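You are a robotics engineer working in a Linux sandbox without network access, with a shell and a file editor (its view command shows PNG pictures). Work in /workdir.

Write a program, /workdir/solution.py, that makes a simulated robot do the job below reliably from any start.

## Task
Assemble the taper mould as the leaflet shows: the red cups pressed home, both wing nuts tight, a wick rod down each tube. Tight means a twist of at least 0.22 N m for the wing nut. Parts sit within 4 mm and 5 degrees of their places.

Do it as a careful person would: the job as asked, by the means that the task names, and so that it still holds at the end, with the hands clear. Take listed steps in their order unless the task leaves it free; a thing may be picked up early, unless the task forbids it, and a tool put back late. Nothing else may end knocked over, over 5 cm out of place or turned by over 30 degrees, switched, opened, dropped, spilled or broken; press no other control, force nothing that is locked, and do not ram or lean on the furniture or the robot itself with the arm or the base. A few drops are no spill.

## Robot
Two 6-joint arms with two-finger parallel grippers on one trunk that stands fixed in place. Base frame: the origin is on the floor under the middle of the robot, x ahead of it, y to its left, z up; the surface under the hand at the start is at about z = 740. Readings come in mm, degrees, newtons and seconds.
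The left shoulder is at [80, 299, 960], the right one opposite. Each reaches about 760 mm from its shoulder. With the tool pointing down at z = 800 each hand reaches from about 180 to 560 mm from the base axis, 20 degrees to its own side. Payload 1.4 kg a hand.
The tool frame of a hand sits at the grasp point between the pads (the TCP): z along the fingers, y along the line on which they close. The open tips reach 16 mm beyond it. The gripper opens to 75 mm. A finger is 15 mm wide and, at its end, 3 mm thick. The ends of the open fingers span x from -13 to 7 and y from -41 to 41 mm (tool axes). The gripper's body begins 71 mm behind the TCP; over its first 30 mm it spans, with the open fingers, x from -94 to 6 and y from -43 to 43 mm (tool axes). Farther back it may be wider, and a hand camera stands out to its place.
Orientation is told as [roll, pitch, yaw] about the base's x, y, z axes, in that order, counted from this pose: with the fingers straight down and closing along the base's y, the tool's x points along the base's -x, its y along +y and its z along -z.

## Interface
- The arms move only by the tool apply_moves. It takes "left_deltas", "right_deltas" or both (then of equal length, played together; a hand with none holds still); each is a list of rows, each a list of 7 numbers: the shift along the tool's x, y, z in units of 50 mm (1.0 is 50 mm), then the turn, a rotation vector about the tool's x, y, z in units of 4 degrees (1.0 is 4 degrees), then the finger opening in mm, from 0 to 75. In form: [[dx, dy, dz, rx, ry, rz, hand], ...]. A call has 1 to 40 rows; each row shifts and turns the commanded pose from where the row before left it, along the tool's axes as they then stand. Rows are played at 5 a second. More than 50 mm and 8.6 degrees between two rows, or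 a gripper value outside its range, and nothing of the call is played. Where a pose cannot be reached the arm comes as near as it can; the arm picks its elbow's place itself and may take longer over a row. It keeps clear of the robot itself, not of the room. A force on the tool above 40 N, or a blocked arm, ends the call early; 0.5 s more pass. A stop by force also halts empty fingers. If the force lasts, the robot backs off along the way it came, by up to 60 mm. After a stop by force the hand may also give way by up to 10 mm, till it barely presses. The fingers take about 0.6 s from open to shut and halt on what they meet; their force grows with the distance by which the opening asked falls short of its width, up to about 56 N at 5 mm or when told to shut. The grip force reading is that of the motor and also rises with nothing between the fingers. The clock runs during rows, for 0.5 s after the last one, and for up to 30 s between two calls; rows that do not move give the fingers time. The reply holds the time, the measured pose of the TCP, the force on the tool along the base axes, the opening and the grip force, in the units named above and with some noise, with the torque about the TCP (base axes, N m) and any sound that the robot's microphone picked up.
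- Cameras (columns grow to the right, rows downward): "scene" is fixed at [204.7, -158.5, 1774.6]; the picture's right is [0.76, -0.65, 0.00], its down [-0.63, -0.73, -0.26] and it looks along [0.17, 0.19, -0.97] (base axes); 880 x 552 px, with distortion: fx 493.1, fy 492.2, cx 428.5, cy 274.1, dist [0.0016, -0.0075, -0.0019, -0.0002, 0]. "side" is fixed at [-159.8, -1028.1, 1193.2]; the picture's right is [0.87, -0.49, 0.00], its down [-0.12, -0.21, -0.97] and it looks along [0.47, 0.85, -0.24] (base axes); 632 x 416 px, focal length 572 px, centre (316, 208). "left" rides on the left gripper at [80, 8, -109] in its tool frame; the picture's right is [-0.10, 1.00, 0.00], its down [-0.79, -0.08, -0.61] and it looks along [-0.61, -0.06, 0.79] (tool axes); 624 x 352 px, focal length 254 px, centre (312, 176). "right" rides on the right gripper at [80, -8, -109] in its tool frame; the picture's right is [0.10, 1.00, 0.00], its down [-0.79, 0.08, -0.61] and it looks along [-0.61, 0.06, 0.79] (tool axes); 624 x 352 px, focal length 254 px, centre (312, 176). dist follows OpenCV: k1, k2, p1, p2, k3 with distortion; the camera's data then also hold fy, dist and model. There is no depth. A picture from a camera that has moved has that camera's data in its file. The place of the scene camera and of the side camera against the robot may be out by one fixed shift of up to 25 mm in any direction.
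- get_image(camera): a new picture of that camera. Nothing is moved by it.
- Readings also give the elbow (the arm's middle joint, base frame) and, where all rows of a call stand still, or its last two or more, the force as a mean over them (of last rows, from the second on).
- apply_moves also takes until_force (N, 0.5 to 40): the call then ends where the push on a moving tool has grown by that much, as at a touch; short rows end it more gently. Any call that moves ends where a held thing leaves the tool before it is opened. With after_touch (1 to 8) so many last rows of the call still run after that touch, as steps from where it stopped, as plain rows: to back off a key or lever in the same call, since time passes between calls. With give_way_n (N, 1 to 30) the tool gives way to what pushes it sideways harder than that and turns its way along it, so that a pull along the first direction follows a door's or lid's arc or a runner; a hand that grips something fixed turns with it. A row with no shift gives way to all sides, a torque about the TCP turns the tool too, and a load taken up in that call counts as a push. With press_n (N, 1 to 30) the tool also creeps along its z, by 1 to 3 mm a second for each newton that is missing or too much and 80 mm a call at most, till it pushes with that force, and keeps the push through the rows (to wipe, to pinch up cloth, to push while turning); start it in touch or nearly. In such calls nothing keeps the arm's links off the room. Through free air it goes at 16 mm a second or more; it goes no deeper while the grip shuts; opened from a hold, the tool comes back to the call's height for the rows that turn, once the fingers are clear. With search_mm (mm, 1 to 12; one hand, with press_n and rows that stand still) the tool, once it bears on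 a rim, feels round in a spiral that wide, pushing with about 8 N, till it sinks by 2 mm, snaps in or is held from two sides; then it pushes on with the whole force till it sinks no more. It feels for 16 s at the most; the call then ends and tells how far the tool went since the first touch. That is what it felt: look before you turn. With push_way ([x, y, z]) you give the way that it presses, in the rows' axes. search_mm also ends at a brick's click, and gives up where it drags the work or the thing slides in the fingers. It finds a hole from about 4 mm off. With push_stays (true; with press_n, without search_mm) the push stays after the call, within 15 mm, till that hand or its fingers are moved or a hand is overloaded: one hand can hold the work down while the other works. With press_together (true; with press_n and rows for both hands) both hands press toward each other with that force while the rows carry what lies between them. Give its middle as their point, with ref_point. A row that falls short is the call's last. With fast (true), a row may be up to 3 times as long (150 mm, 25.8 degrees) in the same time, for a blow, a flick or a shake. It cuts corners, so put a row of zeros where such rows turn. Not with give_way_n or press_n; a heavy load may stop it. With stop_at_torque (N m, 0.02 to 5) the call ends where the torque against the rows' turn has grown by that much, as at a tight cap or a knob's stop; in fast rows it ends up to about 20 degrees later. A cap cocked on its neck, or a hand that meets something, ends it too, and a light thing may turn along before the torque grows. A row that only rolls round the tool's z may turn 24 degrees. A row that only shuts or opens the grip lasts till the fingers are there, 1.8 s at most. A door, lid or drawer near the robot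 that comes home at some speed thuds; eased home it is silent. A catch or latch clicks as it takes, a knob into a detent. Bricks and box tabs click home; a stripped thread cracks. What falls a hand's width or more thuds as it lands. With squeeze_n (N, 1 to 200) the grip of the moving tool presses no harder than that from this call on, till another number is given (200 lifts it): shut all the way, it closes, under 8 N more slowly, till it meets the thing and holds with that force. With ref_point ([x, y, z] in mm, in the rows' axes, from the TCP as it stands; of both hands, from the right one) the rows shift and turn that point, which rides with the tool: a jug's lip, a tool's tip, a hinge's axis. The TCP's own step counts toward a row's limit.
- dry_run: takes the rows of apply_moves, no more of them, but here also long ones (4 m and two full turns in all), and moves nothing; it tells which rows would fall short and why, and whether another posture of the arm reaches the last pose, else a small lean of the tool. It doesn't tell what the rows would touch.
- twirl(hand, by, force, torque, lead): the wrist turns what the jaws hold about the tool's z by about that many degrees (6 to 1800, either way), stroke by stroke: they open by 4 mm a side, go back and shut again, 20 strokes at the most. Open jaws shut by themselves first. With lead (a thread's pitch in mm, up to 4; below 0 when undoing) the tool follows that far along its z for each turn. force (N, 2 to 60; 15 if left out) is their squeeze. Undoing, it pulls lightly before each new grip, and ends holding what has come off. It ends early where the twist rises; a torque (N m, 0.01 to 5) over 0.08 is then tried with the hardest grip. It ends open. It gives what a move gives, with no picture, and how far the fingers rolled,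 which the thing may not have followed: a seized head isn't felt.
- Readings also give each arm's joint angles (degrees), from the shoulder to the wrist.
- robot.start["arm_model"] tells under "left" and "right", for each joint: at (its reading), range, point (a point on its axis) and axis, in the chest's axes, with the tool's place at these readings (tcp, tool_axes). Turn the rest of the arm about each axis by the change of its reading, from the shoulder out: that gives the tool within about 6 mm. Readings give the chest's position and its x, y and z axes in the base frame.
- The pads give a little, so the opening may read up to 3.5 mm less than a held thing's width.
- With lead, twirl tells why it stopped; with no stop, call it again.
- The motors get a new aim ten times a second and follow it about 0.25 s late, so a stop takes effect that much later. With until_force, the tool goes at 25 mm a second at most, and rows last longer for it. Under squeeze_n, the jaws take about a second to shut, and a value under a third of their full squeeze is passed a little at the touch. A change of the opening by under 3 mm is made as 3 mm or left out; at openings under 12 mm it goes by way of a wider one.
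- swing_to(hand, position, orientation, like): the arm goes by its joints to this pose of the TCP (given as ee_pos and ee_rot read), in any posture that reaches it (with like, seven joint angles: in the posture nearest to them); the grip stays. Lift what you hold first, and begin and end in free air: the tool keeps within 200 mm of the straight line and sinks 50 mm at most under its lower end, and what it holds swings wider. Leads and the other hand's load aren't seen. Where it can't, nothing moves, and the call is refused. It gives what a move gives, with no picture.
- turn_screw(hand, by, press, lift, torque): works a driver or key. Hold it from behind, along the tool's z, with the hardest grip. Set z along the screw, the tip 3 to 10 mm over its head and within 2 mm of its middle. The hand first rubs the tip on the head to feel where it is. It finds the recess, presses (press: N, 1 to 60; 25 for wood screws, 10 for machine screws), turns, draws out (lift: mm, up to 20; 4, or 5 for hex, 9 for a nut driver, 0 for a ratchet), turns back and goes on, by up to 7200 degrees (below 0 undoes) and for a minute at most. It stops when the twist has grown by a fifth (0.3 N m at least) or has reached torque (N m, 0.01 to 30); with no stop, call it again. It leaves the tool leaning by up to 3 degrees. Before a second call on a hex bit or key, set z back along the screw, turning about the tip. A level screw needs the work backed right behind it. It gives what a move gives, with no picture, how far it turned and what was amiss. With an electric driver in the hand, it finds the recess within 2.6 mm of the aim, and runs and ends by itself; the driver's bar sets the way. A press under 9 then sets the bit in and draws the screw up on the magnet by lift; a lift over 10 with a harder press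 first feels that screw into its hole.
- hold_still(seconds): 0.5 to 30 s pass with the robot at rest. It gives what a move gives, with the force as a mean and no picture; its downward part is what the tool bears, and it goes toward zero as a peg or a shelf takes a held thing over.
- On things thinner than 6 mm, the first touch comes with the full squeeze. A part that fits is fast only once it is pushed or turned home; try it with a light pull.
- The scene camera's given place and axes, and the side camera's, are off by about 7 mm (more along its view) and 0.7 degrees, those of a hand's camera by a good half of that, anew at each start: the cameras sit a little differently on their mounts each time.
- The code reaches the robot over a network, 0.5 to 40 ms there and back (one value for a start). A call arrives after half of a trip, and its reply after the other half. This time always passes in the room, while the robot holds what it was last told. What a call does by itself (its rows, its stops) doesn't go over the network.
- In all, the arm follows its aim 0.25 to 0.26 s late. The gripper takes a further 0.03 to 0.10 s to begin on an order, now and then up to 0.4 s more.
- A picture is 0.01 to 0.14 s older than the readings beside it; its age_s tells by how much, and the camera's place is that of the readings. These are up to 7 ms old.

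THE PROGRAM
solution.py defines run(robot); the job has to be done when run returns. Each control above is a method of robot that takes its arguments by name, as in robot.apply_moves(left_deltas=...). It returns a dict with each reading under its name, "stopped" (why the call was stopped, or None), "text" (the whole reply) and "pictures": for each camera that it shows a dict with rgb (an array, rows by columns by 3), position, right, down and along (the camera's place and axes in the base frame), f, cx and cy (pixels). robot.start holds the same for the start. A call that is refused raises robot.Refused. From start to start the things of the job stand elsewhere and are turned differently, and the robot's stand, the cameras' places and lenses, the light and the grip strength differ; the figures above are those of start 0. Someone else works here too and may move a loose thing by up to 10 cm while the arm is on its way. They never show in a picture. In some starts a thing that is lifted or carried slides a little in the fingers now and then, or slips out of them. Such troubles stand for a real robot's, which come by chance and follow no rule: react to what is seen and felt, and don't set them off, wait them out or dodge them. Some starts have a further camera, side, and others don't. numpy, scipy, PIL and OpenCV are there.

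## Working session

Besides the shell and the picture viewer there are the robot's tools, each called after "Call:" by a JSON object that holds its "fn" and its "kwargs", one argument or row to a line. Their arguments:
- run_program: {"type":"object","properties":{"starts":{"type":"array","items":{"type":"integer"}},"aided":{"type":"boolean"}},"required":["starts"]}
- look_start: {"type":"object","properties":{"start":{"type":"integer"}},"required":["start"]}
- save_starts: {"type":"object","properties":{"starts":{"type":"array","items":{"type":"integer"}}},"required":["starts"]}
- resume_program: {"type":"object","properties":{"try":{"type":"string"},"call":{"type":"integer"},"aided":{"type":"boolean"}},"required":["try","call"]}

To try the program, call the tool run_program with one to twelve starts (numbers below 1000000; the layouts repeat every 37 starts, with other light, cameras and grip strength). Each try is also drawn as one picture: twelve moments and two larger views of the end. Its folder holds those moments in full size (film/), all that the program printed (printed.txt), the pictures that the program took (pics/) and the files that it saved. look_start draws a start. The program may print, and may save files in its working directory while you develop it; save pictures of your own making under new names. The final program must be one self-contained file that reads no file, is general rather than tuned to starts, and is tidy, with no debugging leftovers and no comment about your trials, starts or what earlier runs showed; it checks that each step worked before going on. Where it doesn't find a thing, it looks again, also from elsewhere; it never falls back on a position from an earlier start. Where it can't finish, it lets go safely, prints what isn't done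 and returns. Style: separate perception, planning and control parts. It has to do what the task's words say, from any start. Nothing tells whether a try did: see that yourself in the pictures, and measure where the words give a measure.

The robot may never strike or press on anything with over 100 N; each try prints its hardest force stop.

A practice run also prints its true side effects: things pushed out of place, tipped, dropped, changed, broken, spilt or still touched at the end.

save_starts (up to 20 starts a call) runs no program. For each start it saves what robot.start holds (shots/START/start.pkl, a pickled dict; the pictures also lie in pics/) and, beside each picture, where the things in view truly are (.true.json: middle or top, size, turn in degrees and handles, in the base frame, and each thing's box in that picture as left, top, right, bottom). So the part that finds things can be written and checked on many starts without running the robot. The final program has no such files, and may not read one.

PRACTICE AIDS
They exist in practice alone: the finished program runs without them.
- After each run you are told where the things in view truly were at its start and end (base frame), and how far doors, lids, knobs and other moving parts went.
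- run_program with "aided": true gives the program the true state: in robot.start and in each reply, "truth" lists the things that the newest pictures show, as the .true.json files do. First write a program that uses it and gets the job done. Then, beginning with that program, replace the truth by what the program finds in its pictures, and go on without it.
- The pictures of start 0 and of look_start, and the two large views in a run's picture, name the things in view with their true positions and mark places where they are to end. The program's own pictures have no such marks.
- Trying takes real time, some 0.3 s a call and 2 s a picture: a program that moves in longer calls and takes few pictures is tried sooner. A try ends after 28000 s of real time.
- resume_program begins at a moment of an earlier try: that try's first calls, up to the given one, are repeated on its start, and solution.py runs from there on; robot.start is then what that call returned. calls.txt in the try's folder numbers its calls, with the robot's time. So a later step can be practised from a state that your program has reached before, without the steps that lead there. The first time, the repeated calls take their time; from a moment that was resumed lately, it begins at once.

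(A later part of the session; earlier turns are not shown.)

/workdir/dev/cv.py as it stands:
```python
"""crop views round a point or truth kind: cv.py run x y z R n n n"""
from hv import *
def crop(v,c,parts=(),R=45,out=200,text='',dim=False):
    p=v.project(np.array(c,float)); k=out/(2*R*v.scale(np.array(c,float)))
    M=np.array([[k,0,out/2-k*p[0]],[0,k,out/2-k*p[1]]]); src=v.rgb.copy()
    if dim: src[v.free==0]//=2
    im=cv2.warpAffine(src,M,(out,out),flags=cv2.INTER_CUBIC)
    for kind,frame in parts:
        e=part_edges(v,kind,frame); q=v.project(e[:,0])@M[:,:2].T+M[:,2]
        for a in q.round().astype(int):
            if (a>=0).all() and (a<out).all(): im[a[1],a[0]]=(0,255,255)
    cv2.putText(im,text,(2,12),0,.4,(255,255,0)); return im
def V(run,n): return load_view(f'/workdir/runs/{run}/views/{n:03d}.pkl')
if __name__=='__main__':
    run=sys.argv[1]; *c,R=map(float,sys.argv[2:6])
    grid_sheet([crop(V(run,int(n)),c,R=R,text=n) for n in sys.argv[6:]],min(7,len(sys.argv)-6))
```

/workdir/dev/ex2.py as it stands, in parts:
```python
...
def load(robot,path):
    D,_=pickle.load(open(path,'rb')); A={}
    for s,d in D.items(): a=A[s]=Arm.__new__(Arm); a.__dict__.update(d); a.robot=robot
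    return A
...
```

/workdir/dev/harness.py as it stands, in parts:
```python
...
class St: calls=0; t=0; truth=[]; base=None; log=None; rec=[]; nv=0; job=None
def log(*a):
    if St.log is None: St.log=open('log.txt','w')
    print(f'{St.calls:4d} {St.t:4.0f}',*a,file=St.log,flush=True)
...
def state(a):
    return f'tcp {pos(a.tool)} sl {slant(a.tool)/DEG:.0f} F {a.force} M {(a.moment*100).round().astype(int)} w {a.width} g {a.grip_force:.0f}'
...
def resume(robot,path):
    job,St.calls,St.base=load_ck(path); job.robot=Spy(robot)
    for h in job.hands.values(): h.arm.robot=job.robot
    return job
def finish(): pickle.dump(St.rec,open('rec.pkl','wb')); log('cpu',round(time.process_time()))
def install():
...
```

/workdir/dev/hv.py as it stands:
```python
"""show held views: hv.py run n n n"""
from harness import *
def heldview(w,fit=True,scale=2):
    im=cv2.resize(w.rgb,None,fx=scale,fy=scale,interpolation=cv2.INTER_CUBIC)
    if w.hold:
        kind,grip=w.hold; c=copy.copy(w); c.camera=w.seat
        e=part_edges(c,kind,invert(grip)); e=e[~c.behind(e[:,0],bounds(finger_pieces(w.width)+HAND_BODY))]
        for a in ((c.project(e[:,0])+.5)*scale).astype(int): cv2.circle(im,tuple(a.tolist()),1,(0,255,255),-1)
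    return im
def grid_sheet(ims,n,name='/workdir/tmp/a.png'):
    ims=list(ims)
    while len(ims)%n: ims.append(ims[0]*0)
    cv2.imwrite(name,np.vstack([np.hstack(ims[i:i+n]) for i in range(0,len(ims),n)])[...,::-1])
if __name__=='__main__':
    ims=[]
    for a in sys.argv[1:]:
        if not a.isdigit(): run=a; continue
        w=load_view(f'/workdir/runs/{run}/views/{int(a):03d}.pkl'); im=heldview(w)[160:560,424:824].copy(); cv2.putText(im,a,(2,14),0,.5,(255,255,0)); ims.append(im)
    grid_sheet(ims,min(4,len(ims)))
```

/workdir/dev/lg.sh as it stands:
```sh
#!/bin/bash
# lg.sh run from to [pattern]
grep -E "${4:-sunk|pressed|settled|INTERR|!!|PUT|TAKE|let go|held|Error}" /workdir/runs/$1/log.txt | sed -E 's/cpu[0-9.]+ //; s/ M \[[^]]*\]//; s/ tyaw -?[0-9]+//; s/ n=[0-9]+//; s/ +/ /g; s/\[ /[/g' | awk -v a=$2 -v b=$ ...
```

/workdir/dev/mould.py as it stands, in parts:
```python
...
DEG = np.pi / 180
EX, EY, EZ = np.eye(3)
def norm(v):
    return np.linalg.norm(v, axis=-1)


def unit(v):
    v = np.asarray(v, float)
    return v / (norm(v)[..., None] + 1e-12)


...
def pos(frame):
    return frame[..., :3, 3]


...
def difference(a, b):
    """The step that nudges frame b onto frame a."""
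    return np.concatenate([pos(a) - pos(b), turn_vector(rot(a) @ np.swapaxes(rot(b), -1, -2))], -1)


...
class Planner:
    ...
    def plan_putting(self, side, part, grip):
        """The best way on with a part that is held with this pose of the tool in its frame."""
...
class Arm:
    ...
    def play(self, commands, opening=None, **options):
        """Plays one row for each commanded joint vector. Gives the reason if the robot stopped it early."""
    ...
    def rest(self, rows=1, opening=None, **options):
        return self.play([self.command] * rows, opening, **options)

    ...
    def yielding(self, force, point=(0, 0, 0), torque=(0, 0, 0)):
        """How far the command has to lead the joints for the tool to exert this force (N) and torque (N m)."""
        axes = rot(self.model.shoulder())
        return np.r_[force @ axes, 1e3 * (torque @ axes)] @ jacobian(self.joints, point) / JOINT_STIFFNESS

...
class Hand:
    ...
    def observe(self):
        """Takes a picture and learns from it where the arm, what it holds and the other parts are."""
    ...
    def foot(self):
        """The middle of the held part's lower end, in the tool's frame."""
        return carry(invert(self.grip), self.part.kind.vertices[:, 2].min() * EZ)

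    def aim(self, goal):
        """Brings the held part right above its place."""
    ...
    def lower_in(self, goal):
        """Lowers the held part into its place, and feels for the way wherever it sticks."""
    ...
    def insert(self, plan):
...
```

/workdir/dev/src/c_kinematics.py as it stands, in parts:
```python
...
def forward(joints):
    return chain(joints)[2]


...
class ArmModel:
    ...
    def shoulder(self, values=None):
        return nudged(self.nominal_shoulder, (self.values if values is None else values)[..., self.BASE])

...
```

```bash
cd /workdir; W=175 dev/lg.sh 022_start113 184 250 "INTERR|!!|PUT|TAKE|let go|sunk|stirred|held" | sed -E 's/look[0-9]+ (.) [^h]*hf/\1 hf/; s/tcp \[[^]]*\] //' ; echo;  W=175 dev/lg.sh 022_start112 305 345 "INTERR|!!|PUT|let go|sunk|stirred|held" | sed -E 's/look[0-9]+ (.) [^h]*hf/\1 hf/; s/tcp \[[^]]*\] //'; grep -h confirm runs/022_*/log.txt | grep -E "cup|tube" | sed -E 's/.*confirm (\w+) yaw -?[0-9]+ ev (.*) fit ([0-9/]+) d\[([^]]*)\].*/\1 \2 \3 \4/; s/ +/ /g' | sort | awk '{split($4,a,"/"); printf "%s %s %s %.2f %.1f %.1f %.1f| ", substr($1,1,1),$2,$3,a[1]/a[2],sqrt($5^2+$6^2),$7,sqrt($8^2+$9^2)}'
```

```text
 184 331 PUT 3 cost 0.0 [0. 78. 826.] slant 8
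 186 335 l hf 30/64 s2 d[0.6 -0.4 1.5 -0. -0.2 -0. ] held tube [-1.4 76.7 847.2] tilt 0 err [-0.4 -0.3 2.2] ttilt 0
 191 344 l hf 34/64 s3 d[0.5 -0.3 1.9 -0. 0. 0. ] held tube [-1.1 77.8 842.7] tilt 0 err [-1.1 -0.2 2.7] ttilt 1
 196 353 l hf 31/64 s2 d[0.7 -0.4 1.3 -0. -0.2 -0. ] held tube [0.3 78. 846.1] tilt 0 err [0.3 1. 2.1] ttilt 1
 197 357 sunk [1.9 -4.4 9.5] sl 9 F [0.5 -0.2 2.7] w 22.7 g 22
 198 365 stirred 2.0 14.4 sl 8 F [-0.6 -0.7 1.2] w 22.7 g 22
 199 368 sunk [1.8 -3.7 9.3] sl 9 F [0. -0.1 4.2] w 22.7 g 23
 200 376 stirred 3.0 14.2 sl 9 F [-0.3 1. 0.7] w 22.7 g 22
 201 380 sunk [3.5 -1.6 9.2] sl 9 F [0.8 -0.9 1.2] w 22.7 g 22
 202 388 stirred 4.5 14.6 sl 8 F [-2.2 1. -0.6] w 22.7 g 22
 203 391 sunk [0.9 -1.6 9.1] sl 8 F [0.9 -1. 3.9] w 22.7 g 22
 204 399 stirred 6.0 14.4 sl 9 F [0.1 0.4 -1.4] w 22.7 g 22
 205 402 sunk [0.3 -1.6 8.9] sl 8 F [-1.9 0.8 1.9] w 22.7 g 22
 205 402 INTERR Trying again: the tube doesn't go in.
 207 405 PUT 3 cost 0.0 [0. 78. 826.] slant 8
 209 406 l hf 31/64 s1 d[0. -0.1 1.1 0.1 -0.7 -0. ] held tube [-0.6 76.3 849.9] tilt 0 err [-0.6 0.3 1.9] ttilt 1
 214 415 l hf 36/64 s1 d[0.4 -0.3 1.1 -0.1 -0.7 0. ] held tube [0.2 79.1 843.5] tilt 0 err [-0.8 1.1 1.5] ttilt 1
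 219 424 l hf 34/64 s1 d[0.2 -0.3 1.2 -0.1 -0.8 0. ] held tube [-0.8 77.9 845. ] tilt 0 err [-0.8 0.9 2. ] ttilt 1
 220 428 sunk [2.9 -1.3 8.8] sl 9 F [-2.1 0.8 -0.4] w 22.7 g 22
 221 437 stirred 2.0 14.1 sl 8 F [1.5 0. -0.1] w 22.7 g 22
 222 440 sunk [-0.3 1.3 3.3] sl 8 F [1.9 -1.6 0.6] w 22.7 g 22
 223 443 sunk [-0.4 1. 5.3] sl 8 F [-0.2 0. -1.2] w 22.7 g 22
 224 444 let go tube [-0.3 79.2 828.3] tilt 0 err [-0.3 1.2 2.3] ttilt 0 sl 8 F [0.4 -1. 0.7] w 33.8 g 0
 226 445 TAKE left tube [64.2 258.9 793.9] tilt 0 err [0.2 -0.1 -0.1] ttilt 0 cost 0.5 slant 15 open 40
 234 460 sunk [1.8 -1.4 2.3] sl 15 F [0.2 0. 2. ] w 40.0 g 0
 236 462 l hf 59/64 s3 d[-0.9 -0. 1.6 -0.2 1. 0.1] held tube [64.4 257.7 793.6] tilt 1 err [0.4 0.7 -0.4] ttilt 1
 237 464 PUT 2 cost 0.2 [0. 26. 826.] slant 15
 239 468 l hf 55/63 s2 d[-0.8 -0.3 1.3 -0.1 1. 0. ] held tube [-1.3 25.6 843.5] tilt 1 err [0.7 0.6 0.5] ttilt 1
 244 477 l hf 57/63 s2 d[-0.7 -0.3 1.4 -0.1 1.1 0. ] held tube [-0.6 26.1 842.1] tilt 0 err [0.4 0.1 0.1] ttilt 0
 249 486 l hf 50/63 s2 d[-0.6 -0.2 1.5 -0.1 1.3 0. ] held tube [0.7 25.2 847.1] tilt 0 err [0.7 1.2 0.1] ttilt 0
 250 490 sunk [0.1 -1. 2.6] sl 15 F [0.3 -0.3 0.1] w 23.0 g 22

 305 599 l hf 61/62 s1 d[-0.3 -0.1 0.9 0.1 1.2 -0. ] held tube [-6.7 -81.6 837.9] tilt 2 err [0.3 -2.6 -0.1] ttilt 2
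 310 608 l hf 61/62 s1 d[-0.4 -0.1 1. 0.1 1.1 -0. ] held tube [-1.1 -77.4 839.1] tilt 0 err [0.9 -0.4 0.1] ttilt 1
 315 617 l hf 59/61 s1 d[-0.3 -0.1 0.9 0.1 1.1 -0. ] held tube [0.6 -78.6 846.1] tilt 1 err [0.6 -1.6 -0.9] ttilt 0
 316 621 sunk [2.3 -2.3 4.8] sl 31 F [0.9 -0.8 -0.3] w 22.6 g 21
 317 629 stirred 2.0 9.8 sl 31 F [-0.7 -0.4 0.1] w 22.6 g 21
 318 632 sunk [2.6 -2. 4.9] sl 31 F [0.6 -0.6 1.4] w 22.6 g 21
 319 640 stirred 3.0 9.7 sl 31 F [0.4 -0.8 0.6] w 22.6 g 21
 320 642 sunk [2.2 -2.1 4.6] sl 31 F [-0.7 -0.5 0.2] w 22.6 g 21
 321 651 stirred 4.5 9.5 sl 31 F [0. -0.5 0.4] w 22.6 g 21
 322 653 sunk [2.8 -1.2 4.5] sl 31 F [0.9 -0.6 -0.5] w 22.6 g 21
 323 662 stirred 6.0 9.6 sl 31 F [0.2 -0.1 -0.5] w 22.6 g 22
 324 664 sunk [2.4 -1.6 4.5] sl 31 F [0.2 0.4 -0.8] w 22.6 g 22
 324 664 INTERR Trying again: the tube doesn't go in.
 326 667 !! heard: pop
 327 668 PUT 0 cost 1.0 [0. -78. 826.] slant 30
 329 669 l hf 59/61 s1 d[-0.5 -0.1 1. 0.1 0.5 -0. ] held tube [1.8 -80.7 850.8] tilt 1 err [1.8 -0.7 -0.2] ttilt 1
 334 678 l hf 60/61 s1 d[-0.5 -0.2 1. 0.1 0.6 -0.1] held tube [0.9 -76.6 845.4] tilt 0 err [1.9 0.4 -0.6] ttilt 0
 338 684 l hf 59/61 s1 d[-0.5 -0.1 1. 0. 0.6 -0. ] held tube [-0.3 -78. 845.1] tilt 0 err [0.7 -1. -0.9] ttilt 0
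 339 688 sunk [3.6 -2.5 6.3] sl 31 F [0.6 0.4 0.8] w 22.6 g 22
 340 697 stirred 2.0 10.7 sl 31 F [-0.7 0.2 -0.4] w 22.6 g 22
 341 699 sunk [4. -3.4 5.9] sl 32 F [0.6 -0.1 0. ] w 22.6 g 22
 342 708 stirred 3.0 5.8 sl 31 F [-0.1 0.3 -0.1] w 22.6 g 21
 343 710 sunk [-0. -1.4 1.9] sl 31 F [-0.2 -0.2 0.2] w 22.6 g 21
 344 713 sunk [0.7 -1.4 4.2] sl 31 F [-1.3 0.7 -0.2] w 22.6 g 21
 345 714 let go tube [0.5 -79.1 827.2] tilt 0 err [0.5 -0.1 0.2] ttilt 0 sl 31 F [2.2 0.2 0. ] w 33.6 g 0
c 0.91 0.96 0.59 0.9 -0.4 3.2| c 0.93 0.92 0.50 1.1 -0.2 2.0| c 0.94 0.95 0.75 1.6 -1.2 2.9| c 0.98 0.91 0.54 0.2 0.2 2.0| c 1.00 0.84 0.74 0.8 0.4 5.2| c 1.00 0.86 0.65 0.7 -0.2 3.5| c 1.00 0.86 0.64 0.8 -0.5 4.0| c 1.00 0.86 0.67 0.7 -0.3 4.3| c 1.00 0.87 0.64 0.8 -0.6 3.1| c 1.00 0.90 0.60 0.4 0.0 3.1| c 1.00 0.91 0.49 0.4 -0.5 2.0| c 1.00 0.91 0.62 0.6 -0.3 3.5| c 1.00 0.91 0.70 0.8 -0.4 4.1| c 1.00 0.91 0.78 0.5 0.7 4.0| c 1.00 0.92 0.59 0.6 -0.4 2.5| c 1.00 0.92 0.66 0.4 -0.0 3.1| c 1.00 0.92 0.76 1.3 -0.8 5.0| c 1.00 0.92 0.75 1.0 -0.8 4.2| c 1.00 0.92 0.73 0.9 -0.2 4.6| c 1.00 0.93 0.66 0.7 -0.4 3.8| c 1.00 0.93 0.65 0.8 -0.3 3.7| c 1.00 0.93 0.76 0.5 0.3 3.7| c 1.00 0.93 0.75 0.5 0.6 4.3| c 1.00 0.93 0.76 0.4 0.6 3.7| c 1.00 0.94 0.67 0.4 0.0 3.5| c 1.00 0.94 0.80 1.0 -0.2 4.8| c 1.00 0.95 0.73 0.3 2.0 3.7| t 0.00 0.00 0.33 1.0 -2.2 0.5| t 0.00 0.00 0.30 1.5 -1.5 0.5| t 0.33 0.93 0.88 1.6 -1.7 0.7| t 0.49 1.05 0.97 2.6 -0.4 0.8| t 0.73 1.13 1.00 3.1 -1.0 1.3| t 0.74 0.73 0.77 0.4 -1.4 2.3| t 0.76 0.97 0.95 1.0 -2.2 1.5| t 0.76 1.04 0.92 1.9 -2.8 1.1| t 0.77 0.84 0.81 0.0 -1.9 2.1| t 0.77 1.04 0.91 0.7 -2.0 2.0| t 0.78 0.91 0.91 2.6 -2.8 1.3| t 0.78 0.96 0.94 1.5 -2.0 1.4| t 0.78 1.19 0.97 2.2 -2.5 1.1| t 0.79 1.06 0.81 0.2 -1.8 2.2| t 0.82 1.13 0.94 1.4 -2.6 1.4| t 0.84 0.64 0.69 0.1 -1.7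 2.4| t 0.84 0.91 0.97 1.4 -2.5 1.4| t 0.86 1.14 0.98 1.3 -3.0 1.6| t 0.87 0.99 0.83 1.4 -1.3 2.1| t 0.88 1.12 0.97 1.4 -2.5 1.0| t 0.89 1.08 0.94 1.0 -2.4 2.0| t 0.90 0.77 0.86 2.0 -1.8 0.9| 
```

```bash
cd /workdir; grep -h "heard" runs/022_*/log.txt | sed -E 's/.*heard/heard/' | sort | uniq -c; grep -H "pop" runs/*/log.txt | cut -c1-120; cd dev; python3 - <<'EOF'
from cv import *
import glob
for run,y in (('022_start113',-26),('022_start112',-78)):
    last=None
    for f in sorted(glob.glob(f'/workdir/runs/{run}/views/*.pkl')):
        w=pickle.load(open(f,'rb'))
        T=[(t[0].name,tuple(t[1].round().astype(int).tolist()),t[3]) for t in w.truth if t[0] in(CUP,TUBE) and norm(t[1][:2]-(0,y))<8 and t[1][2]<842]
        if T and T!=last: print(run[-3:],f[-7:-4],T); last=T
EOF
cd ..; W=175 dev/lg.sh 022_start113 255 296 "INTERR|!!|PUT|let go|sunk|stirred|held" | sed -E 's/look([0-9]+) (.) [^h]*hf/\1 hf/; s/tcp \[[^]]*\] //'
```

```text
      2 heard: pop
     27 heard: snap
      1 heard: thud
runs/013_start10/log.txt: 277  488    !!  heard: pop
runs/022_start112/log.txt: 326  667    !!  heard: pop
runs/022_start113/log.txt: 283  579    !!  heard: pop
113 041 [('cup', (0, -25, 801), 0)]
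113 042 [('cup', (0, -27, 799), 0)]
113 043 [('cup', (0, -26, 782), 0)]
113 066 [('cup', (3, -26, 797), 2)]
113 067 [('cup', (1, -26, 790), 1)]
113 068 [('tube', (0, -27, 827), 0), ('cup', (0, -26, 783), 0)]
112 042 [('cup', (-4, -79, 799), 1)]
112 043 [('cup', (0, -76, 795), 1)]
112 044 [('cup', (0, -76, 796), 1)]
112 045 [('cup', (0, -78, 782), 0)]
112 069 [('tube', (-7, -79, 838), 2), ('cup', (0, -78, 782), 0)]
112 070 [('tube', (-2, -77, 839), 1), ('cup', (0, -78, 782), 0)]
112 071 [('cup', (0, -78, 782), 0)]
112 072 [('cup', (-1, -80, 797), 0)]
112 073 [('cup', (-2, -77, 791), 2)]
112 074 [('cup', (-2, -77, 790), 4)]
112 075 [('tube', (0, -79, 827), 0), ('cup', (0, -78, 783), 0)]
112 133 [('tube', (0, -78, 827), 0), ('cup', (0, -78, 783), 0)]
112 134 [('tube', (1, -78, 827), 1), ('cup', (0, -78, 783), 1)]
112 135 [('tube', (1, -78, 827), 0), ('cup', (0, -78, 783), 0)]
 262 511 sunk [-0.1 -0.7 -2.2] sl 23 F [0.3 -0.5 0.7] w 40.3 g 0
 264 513 63 hf 53/64 s2 d[-0.7 -0.1 1.3 0. 1.4 -0. ] held tube [159.4 337.4 793.8] tilt 0 err [-0.6 0.4 -0.2] ttilt 1
 265 515 PUT 1 cost 0.4 [0. -26. 826.] slant 22
 267 520 64 hf 51/64 s2 d[-0.5 -0.2 1.2 0.1 1.7 -0. ] held tube [-4.5 -27.7 844.5] tilt 1 err [-1.5 -0.7 0.5] ttilt 1
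 272 529 65 hf 54/64 s2 d[-0.5 -0.1 1.2 -0. 1.5 0. ] held tube [0. -26.1 845. ] tilt 0 err [0. 0.9 0. ] ttilt 0
 273 533 sunk [2.2 -2.9 7.4] sl 23 F [0.8 -1.6 2.7] w 23.0 g 22
 274 541 stirred 2.0 11.0 sl 23 F [0.3 0.2 0.6] w 23.0 g 22
 275 544 sunk [-0.6 -1.8 6. ] sl 23 F [-1.9 0.4 0.9] w 23.0 g 21
 276 552 stirred 3.0 11.2 sl 23 F [0.4 -0.9 1.7] w 23.0 g 22
 277 555 sunk [-0.7 -1.9 6. ] sl 23 F [-0.6 1.4 0.3] w 23.0 g 22
 278 563 stirred 4.5 11.1 sl 23 F [1.2 -1.3 1.5] w 23.0 g 22
 279 566 sunk [0.1 -1.1 5.8] sl 23 F [-2.6 1.5 0.9] w 23.0 g 22
 280 574 stirred 6.0 10.7 sl 23 F [-1.8 1. -1.2] w 23.0 g 22
 281 577 sunk [0.1 -1. 5.7] sl 23 F [-1.1 0.3 0.5] w 23.0 g 22
 281 577 INTERR Trying again: the tube doesn't go in.
 283 579 !! heard: pop
 283 579 PUT 1 cost 0.4 [0. -26. 826.] slant 22
 285 581 66 hf 58/64 s1 d[-0.7 -0.1 1.2 -0.1 0.4 0.1] held tube [0.5 -26.3 850.8] tilt 0 err [-0.5 1.7 -0.2] ttilt 2
 290 590 67 hf 58/64 s2 d[-0.7 -0.1 1.3 -0.2 0.4 0.1] held tube [-0.1 -26.2 844.2] tilt 0 err [-0.1 1.8 0.2] ttilt 1
 291 594 sunk [-2. -3.7 6.2] sl 23 F [0.7 -1.5 1.4] w 23.0 g 21
 292 602 stirred 2.0 11.0 sl 23 F [-3.1 1.9 0. ] w 23.0 g 21
 293 604 sunk [0.9 -0. 3.2] sl 23 F [-1. 0.4 0.6] w 23.0 g 21
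 294 608 sunk [-0.8 -0.4 4.7] sl 22 F [0.4 -0.3 2.5] w 22.7 g 21
 295 608 let go tube [-1.2 -26.6 827.7] tilt 1 err [-1.2 0.4 0.7] ttilt 0 sl 22 F [-1. 0.2 -0.3] w 33.8 g 0
```

```bash
cd /workdir; ls runs/022_start117/ck | sort -n | head -12 | tr '\n' ' '; sed -n 1,75p dev/src/c_kinematics.py; cat > solution.py <<'EOF'
import sys
sys.path.insert(0,'/workdir/dev')
from harness import *
install(); St.ck=False
def run(robot):
    job=resume(robot,'/workdir/runs/022_start117/ck/67.pkl'); h=job.hands['right']; a=h.arm
    plan=job.planner.plan_putting('right',h.part,h.grip); h.aim(plan.goal); a.sounds=''; h.lower_in(plan.goal)
    a.rest(opening=0,squeeze_n=45); h.observe()
    x,y,_=pos(plan.goal)-pos(a.model.shoulder()); out=unit(np.array([x,y,0]))
    def tell(s): log('X',s,(a.command-a.joints)/DEG,'%.0f'%norm(difference(forward(a.command),forward(a.joints))[:3]),state(a),a.sounds)
    start=a.joints+a.bias; lead=a.yielding(-EZ+.3*out,h.foot()); last=0
    for f in (10,15,19,23,27,31,35):
        st=a.play(start+np.linspace(last,f,4)[[1,2,3,3],None]*lead); last=f; tell(f)
        if st: break
        if f in(19,27): h.observe()
    a.play(np.linspace(a.command,start,5)[1:]); h.observe()
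    lead=a.yielding(-EZ,h.foot())
    for f in (26,30,35):
        start=a.joints+a.bias
        st=a.play(start+np.array([.25,.5,.7,.85,1,1,.75,.5,.25,0])[:,None]*f*lead); tell(f'pulse {f} {st}')
    finish()
EOF
```

```text
19.pkl 34.pkl 43.pkl 57.pkl 67.pkl 90.pkl 111.pkl 127.pkl 142.pkl 160.pkl 183.pkl 206.pkl # ======================================================================================================
# Kinematics
# ======================================================================================================
# Joints are counted alike for both arms: azimuth, shoulder, elbow, wrist pitch, wrist lean, roll. At zero
# the upper arm stands upright, the forearm points ahead and the fingers point down.

SIDES = {"left": 1, "right": -1}
SHOULDER_OFFSET, UPPER_ARM, FOREARM, WRIST_LINK = 20.0, 264.0, 252.24, 74.0
WRIST_TO_TCP = np.array([44.0, 0.0, 166.3])
FINGERS_DOWN = np.diag([-1.0, 1.0, -1.0])
JOINT_ZERO = np.array([0, 0, 103.76, 76.24, 90, 0]) * DEG
JOINT_LOW = np.array([-148, -88, 2, -88, 2, -118]) * DEG - JOINT_ZERO
JOINT_HIGH = np.array([148, 118, 175, 88, 178, 118]) * DEG - JOINT_ZERO
LINK_WEIGHTS = np.array([1.4, 1.0, 0.45, 0.4, 0.7]) * 9.81e-3


def shoulder_frame(side):
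    return pose(position=(60, 300 * SIDES[side], 960))


def read_pose(position, angles):
    return pose(Rotation.from_euler("xyz", angles, degrees=True).as_matrix() @ FINGERS_DOWN, position)


def pose_angles(frame):
    return Rotation.from_matrix(rot(frame) @ FINGERS_DOWN).as_euler("xyz", degrees=True)


def read_joints(side, angles):
    mirror = SIDES[side]
    return (np.delete(angles, 2) * DEG - JOINT_ZERO) * [-mirror, 1, 1, 1, mirror, mirror]


def chain(joints):
    """Points and axes of the six joints, and the tool's pose, in the shoulder's frame."""
    azimuth, shoulder, elbow, pitch, lean, roll = np.moveaxis(joints, -1, 0)
    plane = about(EZ, azimuth)
    upper, fore, link = (plane @ about(EY, a) for a in (shoulder, shoulder + elbow, shoulder + elbow + pitch))
    tool = link @ about(EX, lean) @ about(EZ, roll) @ FINGERS_DOWN
    points = np.cumsum([0 * plane[..., 0], SHOULDER_OFFSET * plane[..., 0], UPPER_ARM * upper[..., 2],
                        FOREARM * fore[..., 0], -WRIST_LINK * link[..., 2], 0 * plane[..., 0]], 0)
    axes = [plane[..., 2], plane[..., 1], plane[..., 1], plane[..., 1], link[..., 0], -tool[..., 2]]
    return np.moveaxis(points, 0, -2), np.stack(axes, -2), pose(tool, points[-1] + tool @ WRIST_TO_TCP)


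def forward(joints):
    return chain(joints)[2]


def inverse(tool):
    """Joints for tool poses in the shoulder's frame, and how much farther the arm could stretch."""
    wrist = pos(tool) - rot(tool) @ WRIST_TO_TCP
    azimuth = np.arctan2(wrist[..., 1], wrist[..., 0])
    m = about(EZ, -azimuth) @ rot(tool) @ FINGERS_DOWN
    pitch = np.arctan2(m[..., 0, 2], m[..., 2, 2])
    out = norm(wrist[..., :2]) - SHOULDER_OFFSET + WRIST_LINK * np.sin(pitch)
    up = wrist[..., 2] + WRIST_LINK * np.cos(pitch)
    span = np.hypot(out, up)
    bend = np.arccos(np.clip((span ** 2 - UPPER_ARM ** 2 - FOREARM ** 2) / (2 * UPPER_ARM * FOREARM), -1, 1))
    shoulder = np.arctan2(out, up) - np.arctan2(FOREARM * np.sin(bend), UPPER_ARM + FOREARM * np.cos(bend))
    elbow = bend - np.pi / 2
    joints = [azimuth, shoulder, elbow, pitch - shoulder - elbow, -np.arcsin(np.clip(m[..., 1, 2], -1, 1)),
              np.arctan2(m[..., 1, 0], m[..., 1, 1])]
    return np.stack(joints, -1), UPPER_ARM + FOREARM - span


def jacobian(joints, point=(0, 0, 0)):
    """Shift of a point that rides with the tool, and the tool's turn, for each joint (6 x 6)."""
    points, axes, tool = chain(joints)
    lever = carry(tool, point)[..., None, :] - points
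    return np.swapaxes(np.concatenate([np.cross(axes, lever), axes], -1), -1, -2)


def gravity_torques(joints):
    """The torque in N m that the arm's own weight puts on each joint."""
```

Call:
{"fn": "resume_program", "kwargs": {
  "try": "022_start117",
  "call": 67,
  "aided": true
}}

```text
start 117: the program ran to its end; ended at 185 s after 37 calls; force stops 0; side effects: tip cup2 is still touched; picture: runs/023_start117/film.png
truly, at the start (base frame, mm): mould tube middle [433.0, 252.0, 794.0], turned -153.0 degrees; wick rod middle [414.0, -440.0, 810.0], turned -90.0 degrees; mould tube middle [368.0, -34.0, 794.0], turned 147.0 degrees; wick rod middle [484.0, -441.0, 810.0], turned -90.0 degrees; mould tube middle [521.0, 205.0, 794.0], turned -105.0 degrees; wick rod middle [554.0, -440.0, 810.0], turned -90.0 degrees; mould tube middle [598.0, 209.0, 794.0], turned 17.0 degrees; wick rod middle [626.0, -441.0, 810.0], turned -90.0 degrees; guide plate middle [637.0, -120.0, 771.0], turned -90.0 degrees; tip cup middle [479.0, 149.0, 768.0], turned -45.0 degrees; tip cup middle [421.0, 26.0, 768.0], turned 15.0 degrees; tip cup middle [393.0, 173.0, 768.0], turned 28.0 degrees; tip cup middle [551.0, 142.0, 768.0], turned 61.0 degrees; wing nut middle [426.0, -389.0, 760.0], turned -112.0 degrees; wing nut middle [479.0, -396.0, 760.0], turned -13.0 degrees
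truly, at the end (base frame, mm): mould tube middle [433.0, 252.0, 794.0], turned -153.0 degrees; wick rod middle [414.0, -439.0, 810.0], turned -90.0 degrees; mould tube middle [368.0, -34.0, 794.0], turned 147.0 degrees; wick rod middle [484.0, -441.0, 810.0], turned -90.0 degrees; mould tube middle [521.0, 205.0, 794.0], turned -105.0 degrees; wick rod middle [554.0, -440.0, 810.0], turned -90.0 degrees; mould tube middle [598.0, 209.0, 794.0], turned 17.0 degrees; wick rod middle [626.0, -440.0, 810.0], turned -90.0 degrees; guide plate middle [637.0, -120.0, 771.0], turned -90.0 degrees; tip cup middle [479.0, 149.0, 768.0], turned -45.0 degrees; tip cup middle [510.0, -146.0, 782.0], turned -8.0 degrees; tip cup middle [510.0, -94.0, 782.0], turned -18.0 degrees; tip cup middle [551.0, 142.0, 768.0], turned 61.0 degrees; wing nut middle [426.0, -389.0, 760.0], turned -112.0 degrees; wing nut middle [479.0, -396.0, 760.0], turned -13.0 degrees; mould base middle [510.0, -120.0, 812.0], turned -90.0 degrees
```

```bash
cd /workdir; R=$(ls runs | tail -1); echo $R; W=210 dev/lg.sh $R 0 999 "X |held|!!|sunk|Error" | sed -E 's/look([0-9]+) (.) /\1 /'
```

```text
023_start117
 69 128 0 150/204 s6 m[0.2 0.5 0.2] hf 83/114 s2 d[-0.9 0.1 0.9 -0.2 1.1 0.2] held cup [-2.8 24.8 796.1] tilt 0 err [1.2 -0.2 -0.9] ttilt 0
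 74 136 1 149/200 s4 m[-0.1 0.3 -0.1] hf 78/114 s1 d[-0.8 0.1 1.1 -0.1 -0.7 0.2] held cup [-0.4 25.2 794.7] tilt 0 err [1.6 0.2 -0.3] ttilt 0
 79 145 2 170/217 s8 m[0.3 0.4 0.7] hf 86/114 s2 d[-0.7 0.1 1.2 -0. -1.3 0.2] held cup [1.3 27.2 798.1] tilt 0 err [1.3 0.2 -0.9] ttilt 0
 80 149 sunk [3.5 1.6 8.4] tcp [-0.9 27.2 806.5] sl 31 F [-0.6 -0.8 2.6] w 31.4 g 7
 82 160 sunk [1.9 -0.7 4.2] tcp [-2.2 25. 802.3] sl 31 F [-0.5 -0.5 0.4] w 31.4 g 7
 84 161 3 139/196 s3 m[-0. 0.3 -0.1] hf 60/114 s1 d[-0.2 0.2 0.7 0. -1.2 -0.1] held cup [1.7 25.6 786.1] tilt 1 err [1.7 -0.4 0.1] ttilt 1
 85 162 X 10 [-0. 2.3 1.1 1. 0.8 -0.2] 31 tcp [-3.8 26.7 797.6] sl 31 F [-2. -1.3 6.9] w 31.0 g 45 
 86 164 X 15 [0.1 3.8 1.6 1.5 1.4 -0.4] 50 tcp [-3.6 25.4 796.8] sl 31 F [-0.9 -1. 9.1] w 31.0 g 45 
 87 165 X 19 [-0.1 4.9 2.3 1.8 1.8 -0.5] 65 tcp [-4.3 27.3 796. ] sl 30 F [-3.5 -1.8 14.2] w 31.0 g 45 
 92 168 X 23 [-0. 6. 2.8 2.2 2.3 -0.7] 79 tcp [-4.4 26.4 794.9] sl 30 F [-4.8 -2.2 19.6] w 31.0 g 45 
 93 170 X 27 [-0. 7.1 3.3 2.6 2.8 -0.9] 93 tcp [-4.6 26.5 794.3] sl 30 F [-5. -1.6 22.4] w 31.0 g 45 
 98 173 !! heard: snap
 98 173 X 31 [0.1 8.2 3.8 3. 3.2 -1. ] 108 tcp [-4.3 25.6 793.3] sl 30 F [-5.3 -2.3 25.4] w 31.0 g 45 heard: snap
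 99 174 X 35 [-0.1 8.8 4.1 3.3 3.8 -1.2] 115 tcp [-8.6 25.7 786.5] sl 29 F [-5. -1.8 27.5] w 31.0 g 45 heard: snap
 101 175 4 133/193 s14 m[-0.3 1.1 -0. ] hf 55/114 s4 d[-1. 0.1 0.6 0.1 -3.5 -0.1] held cup [1.8 24.7 781.5] tilt 0 err [1.8 -1.3 -0.5] ttilt 0
 102 178 X pulse 26 None [-0.1 -0.4 0.2 -0.4 0. -0.1] 4 tcp [-2.4 25.7 797.2] sl 31 F [-3.3 0.2 4.3] w 31.0 g 45 heard: snap
 103 181 X pulse 30 None [-0.1 -0.3 0.2 -0.7 -0.1 0.2] 4 tcp [-3.3 26.9 797.4] sl 31 F [-2.2 -0.6 2.6] w 31.0 g 45 heard: snap
 104 185 X pulse 35 None [-0.1 -0.1 -0.2 -0.1 -0. 0.1] 4 tcp [-3.7 27.8 797.6] sl 31 F [0.7 0.6 1.3] w 31.0 g 45 heard: snap
```

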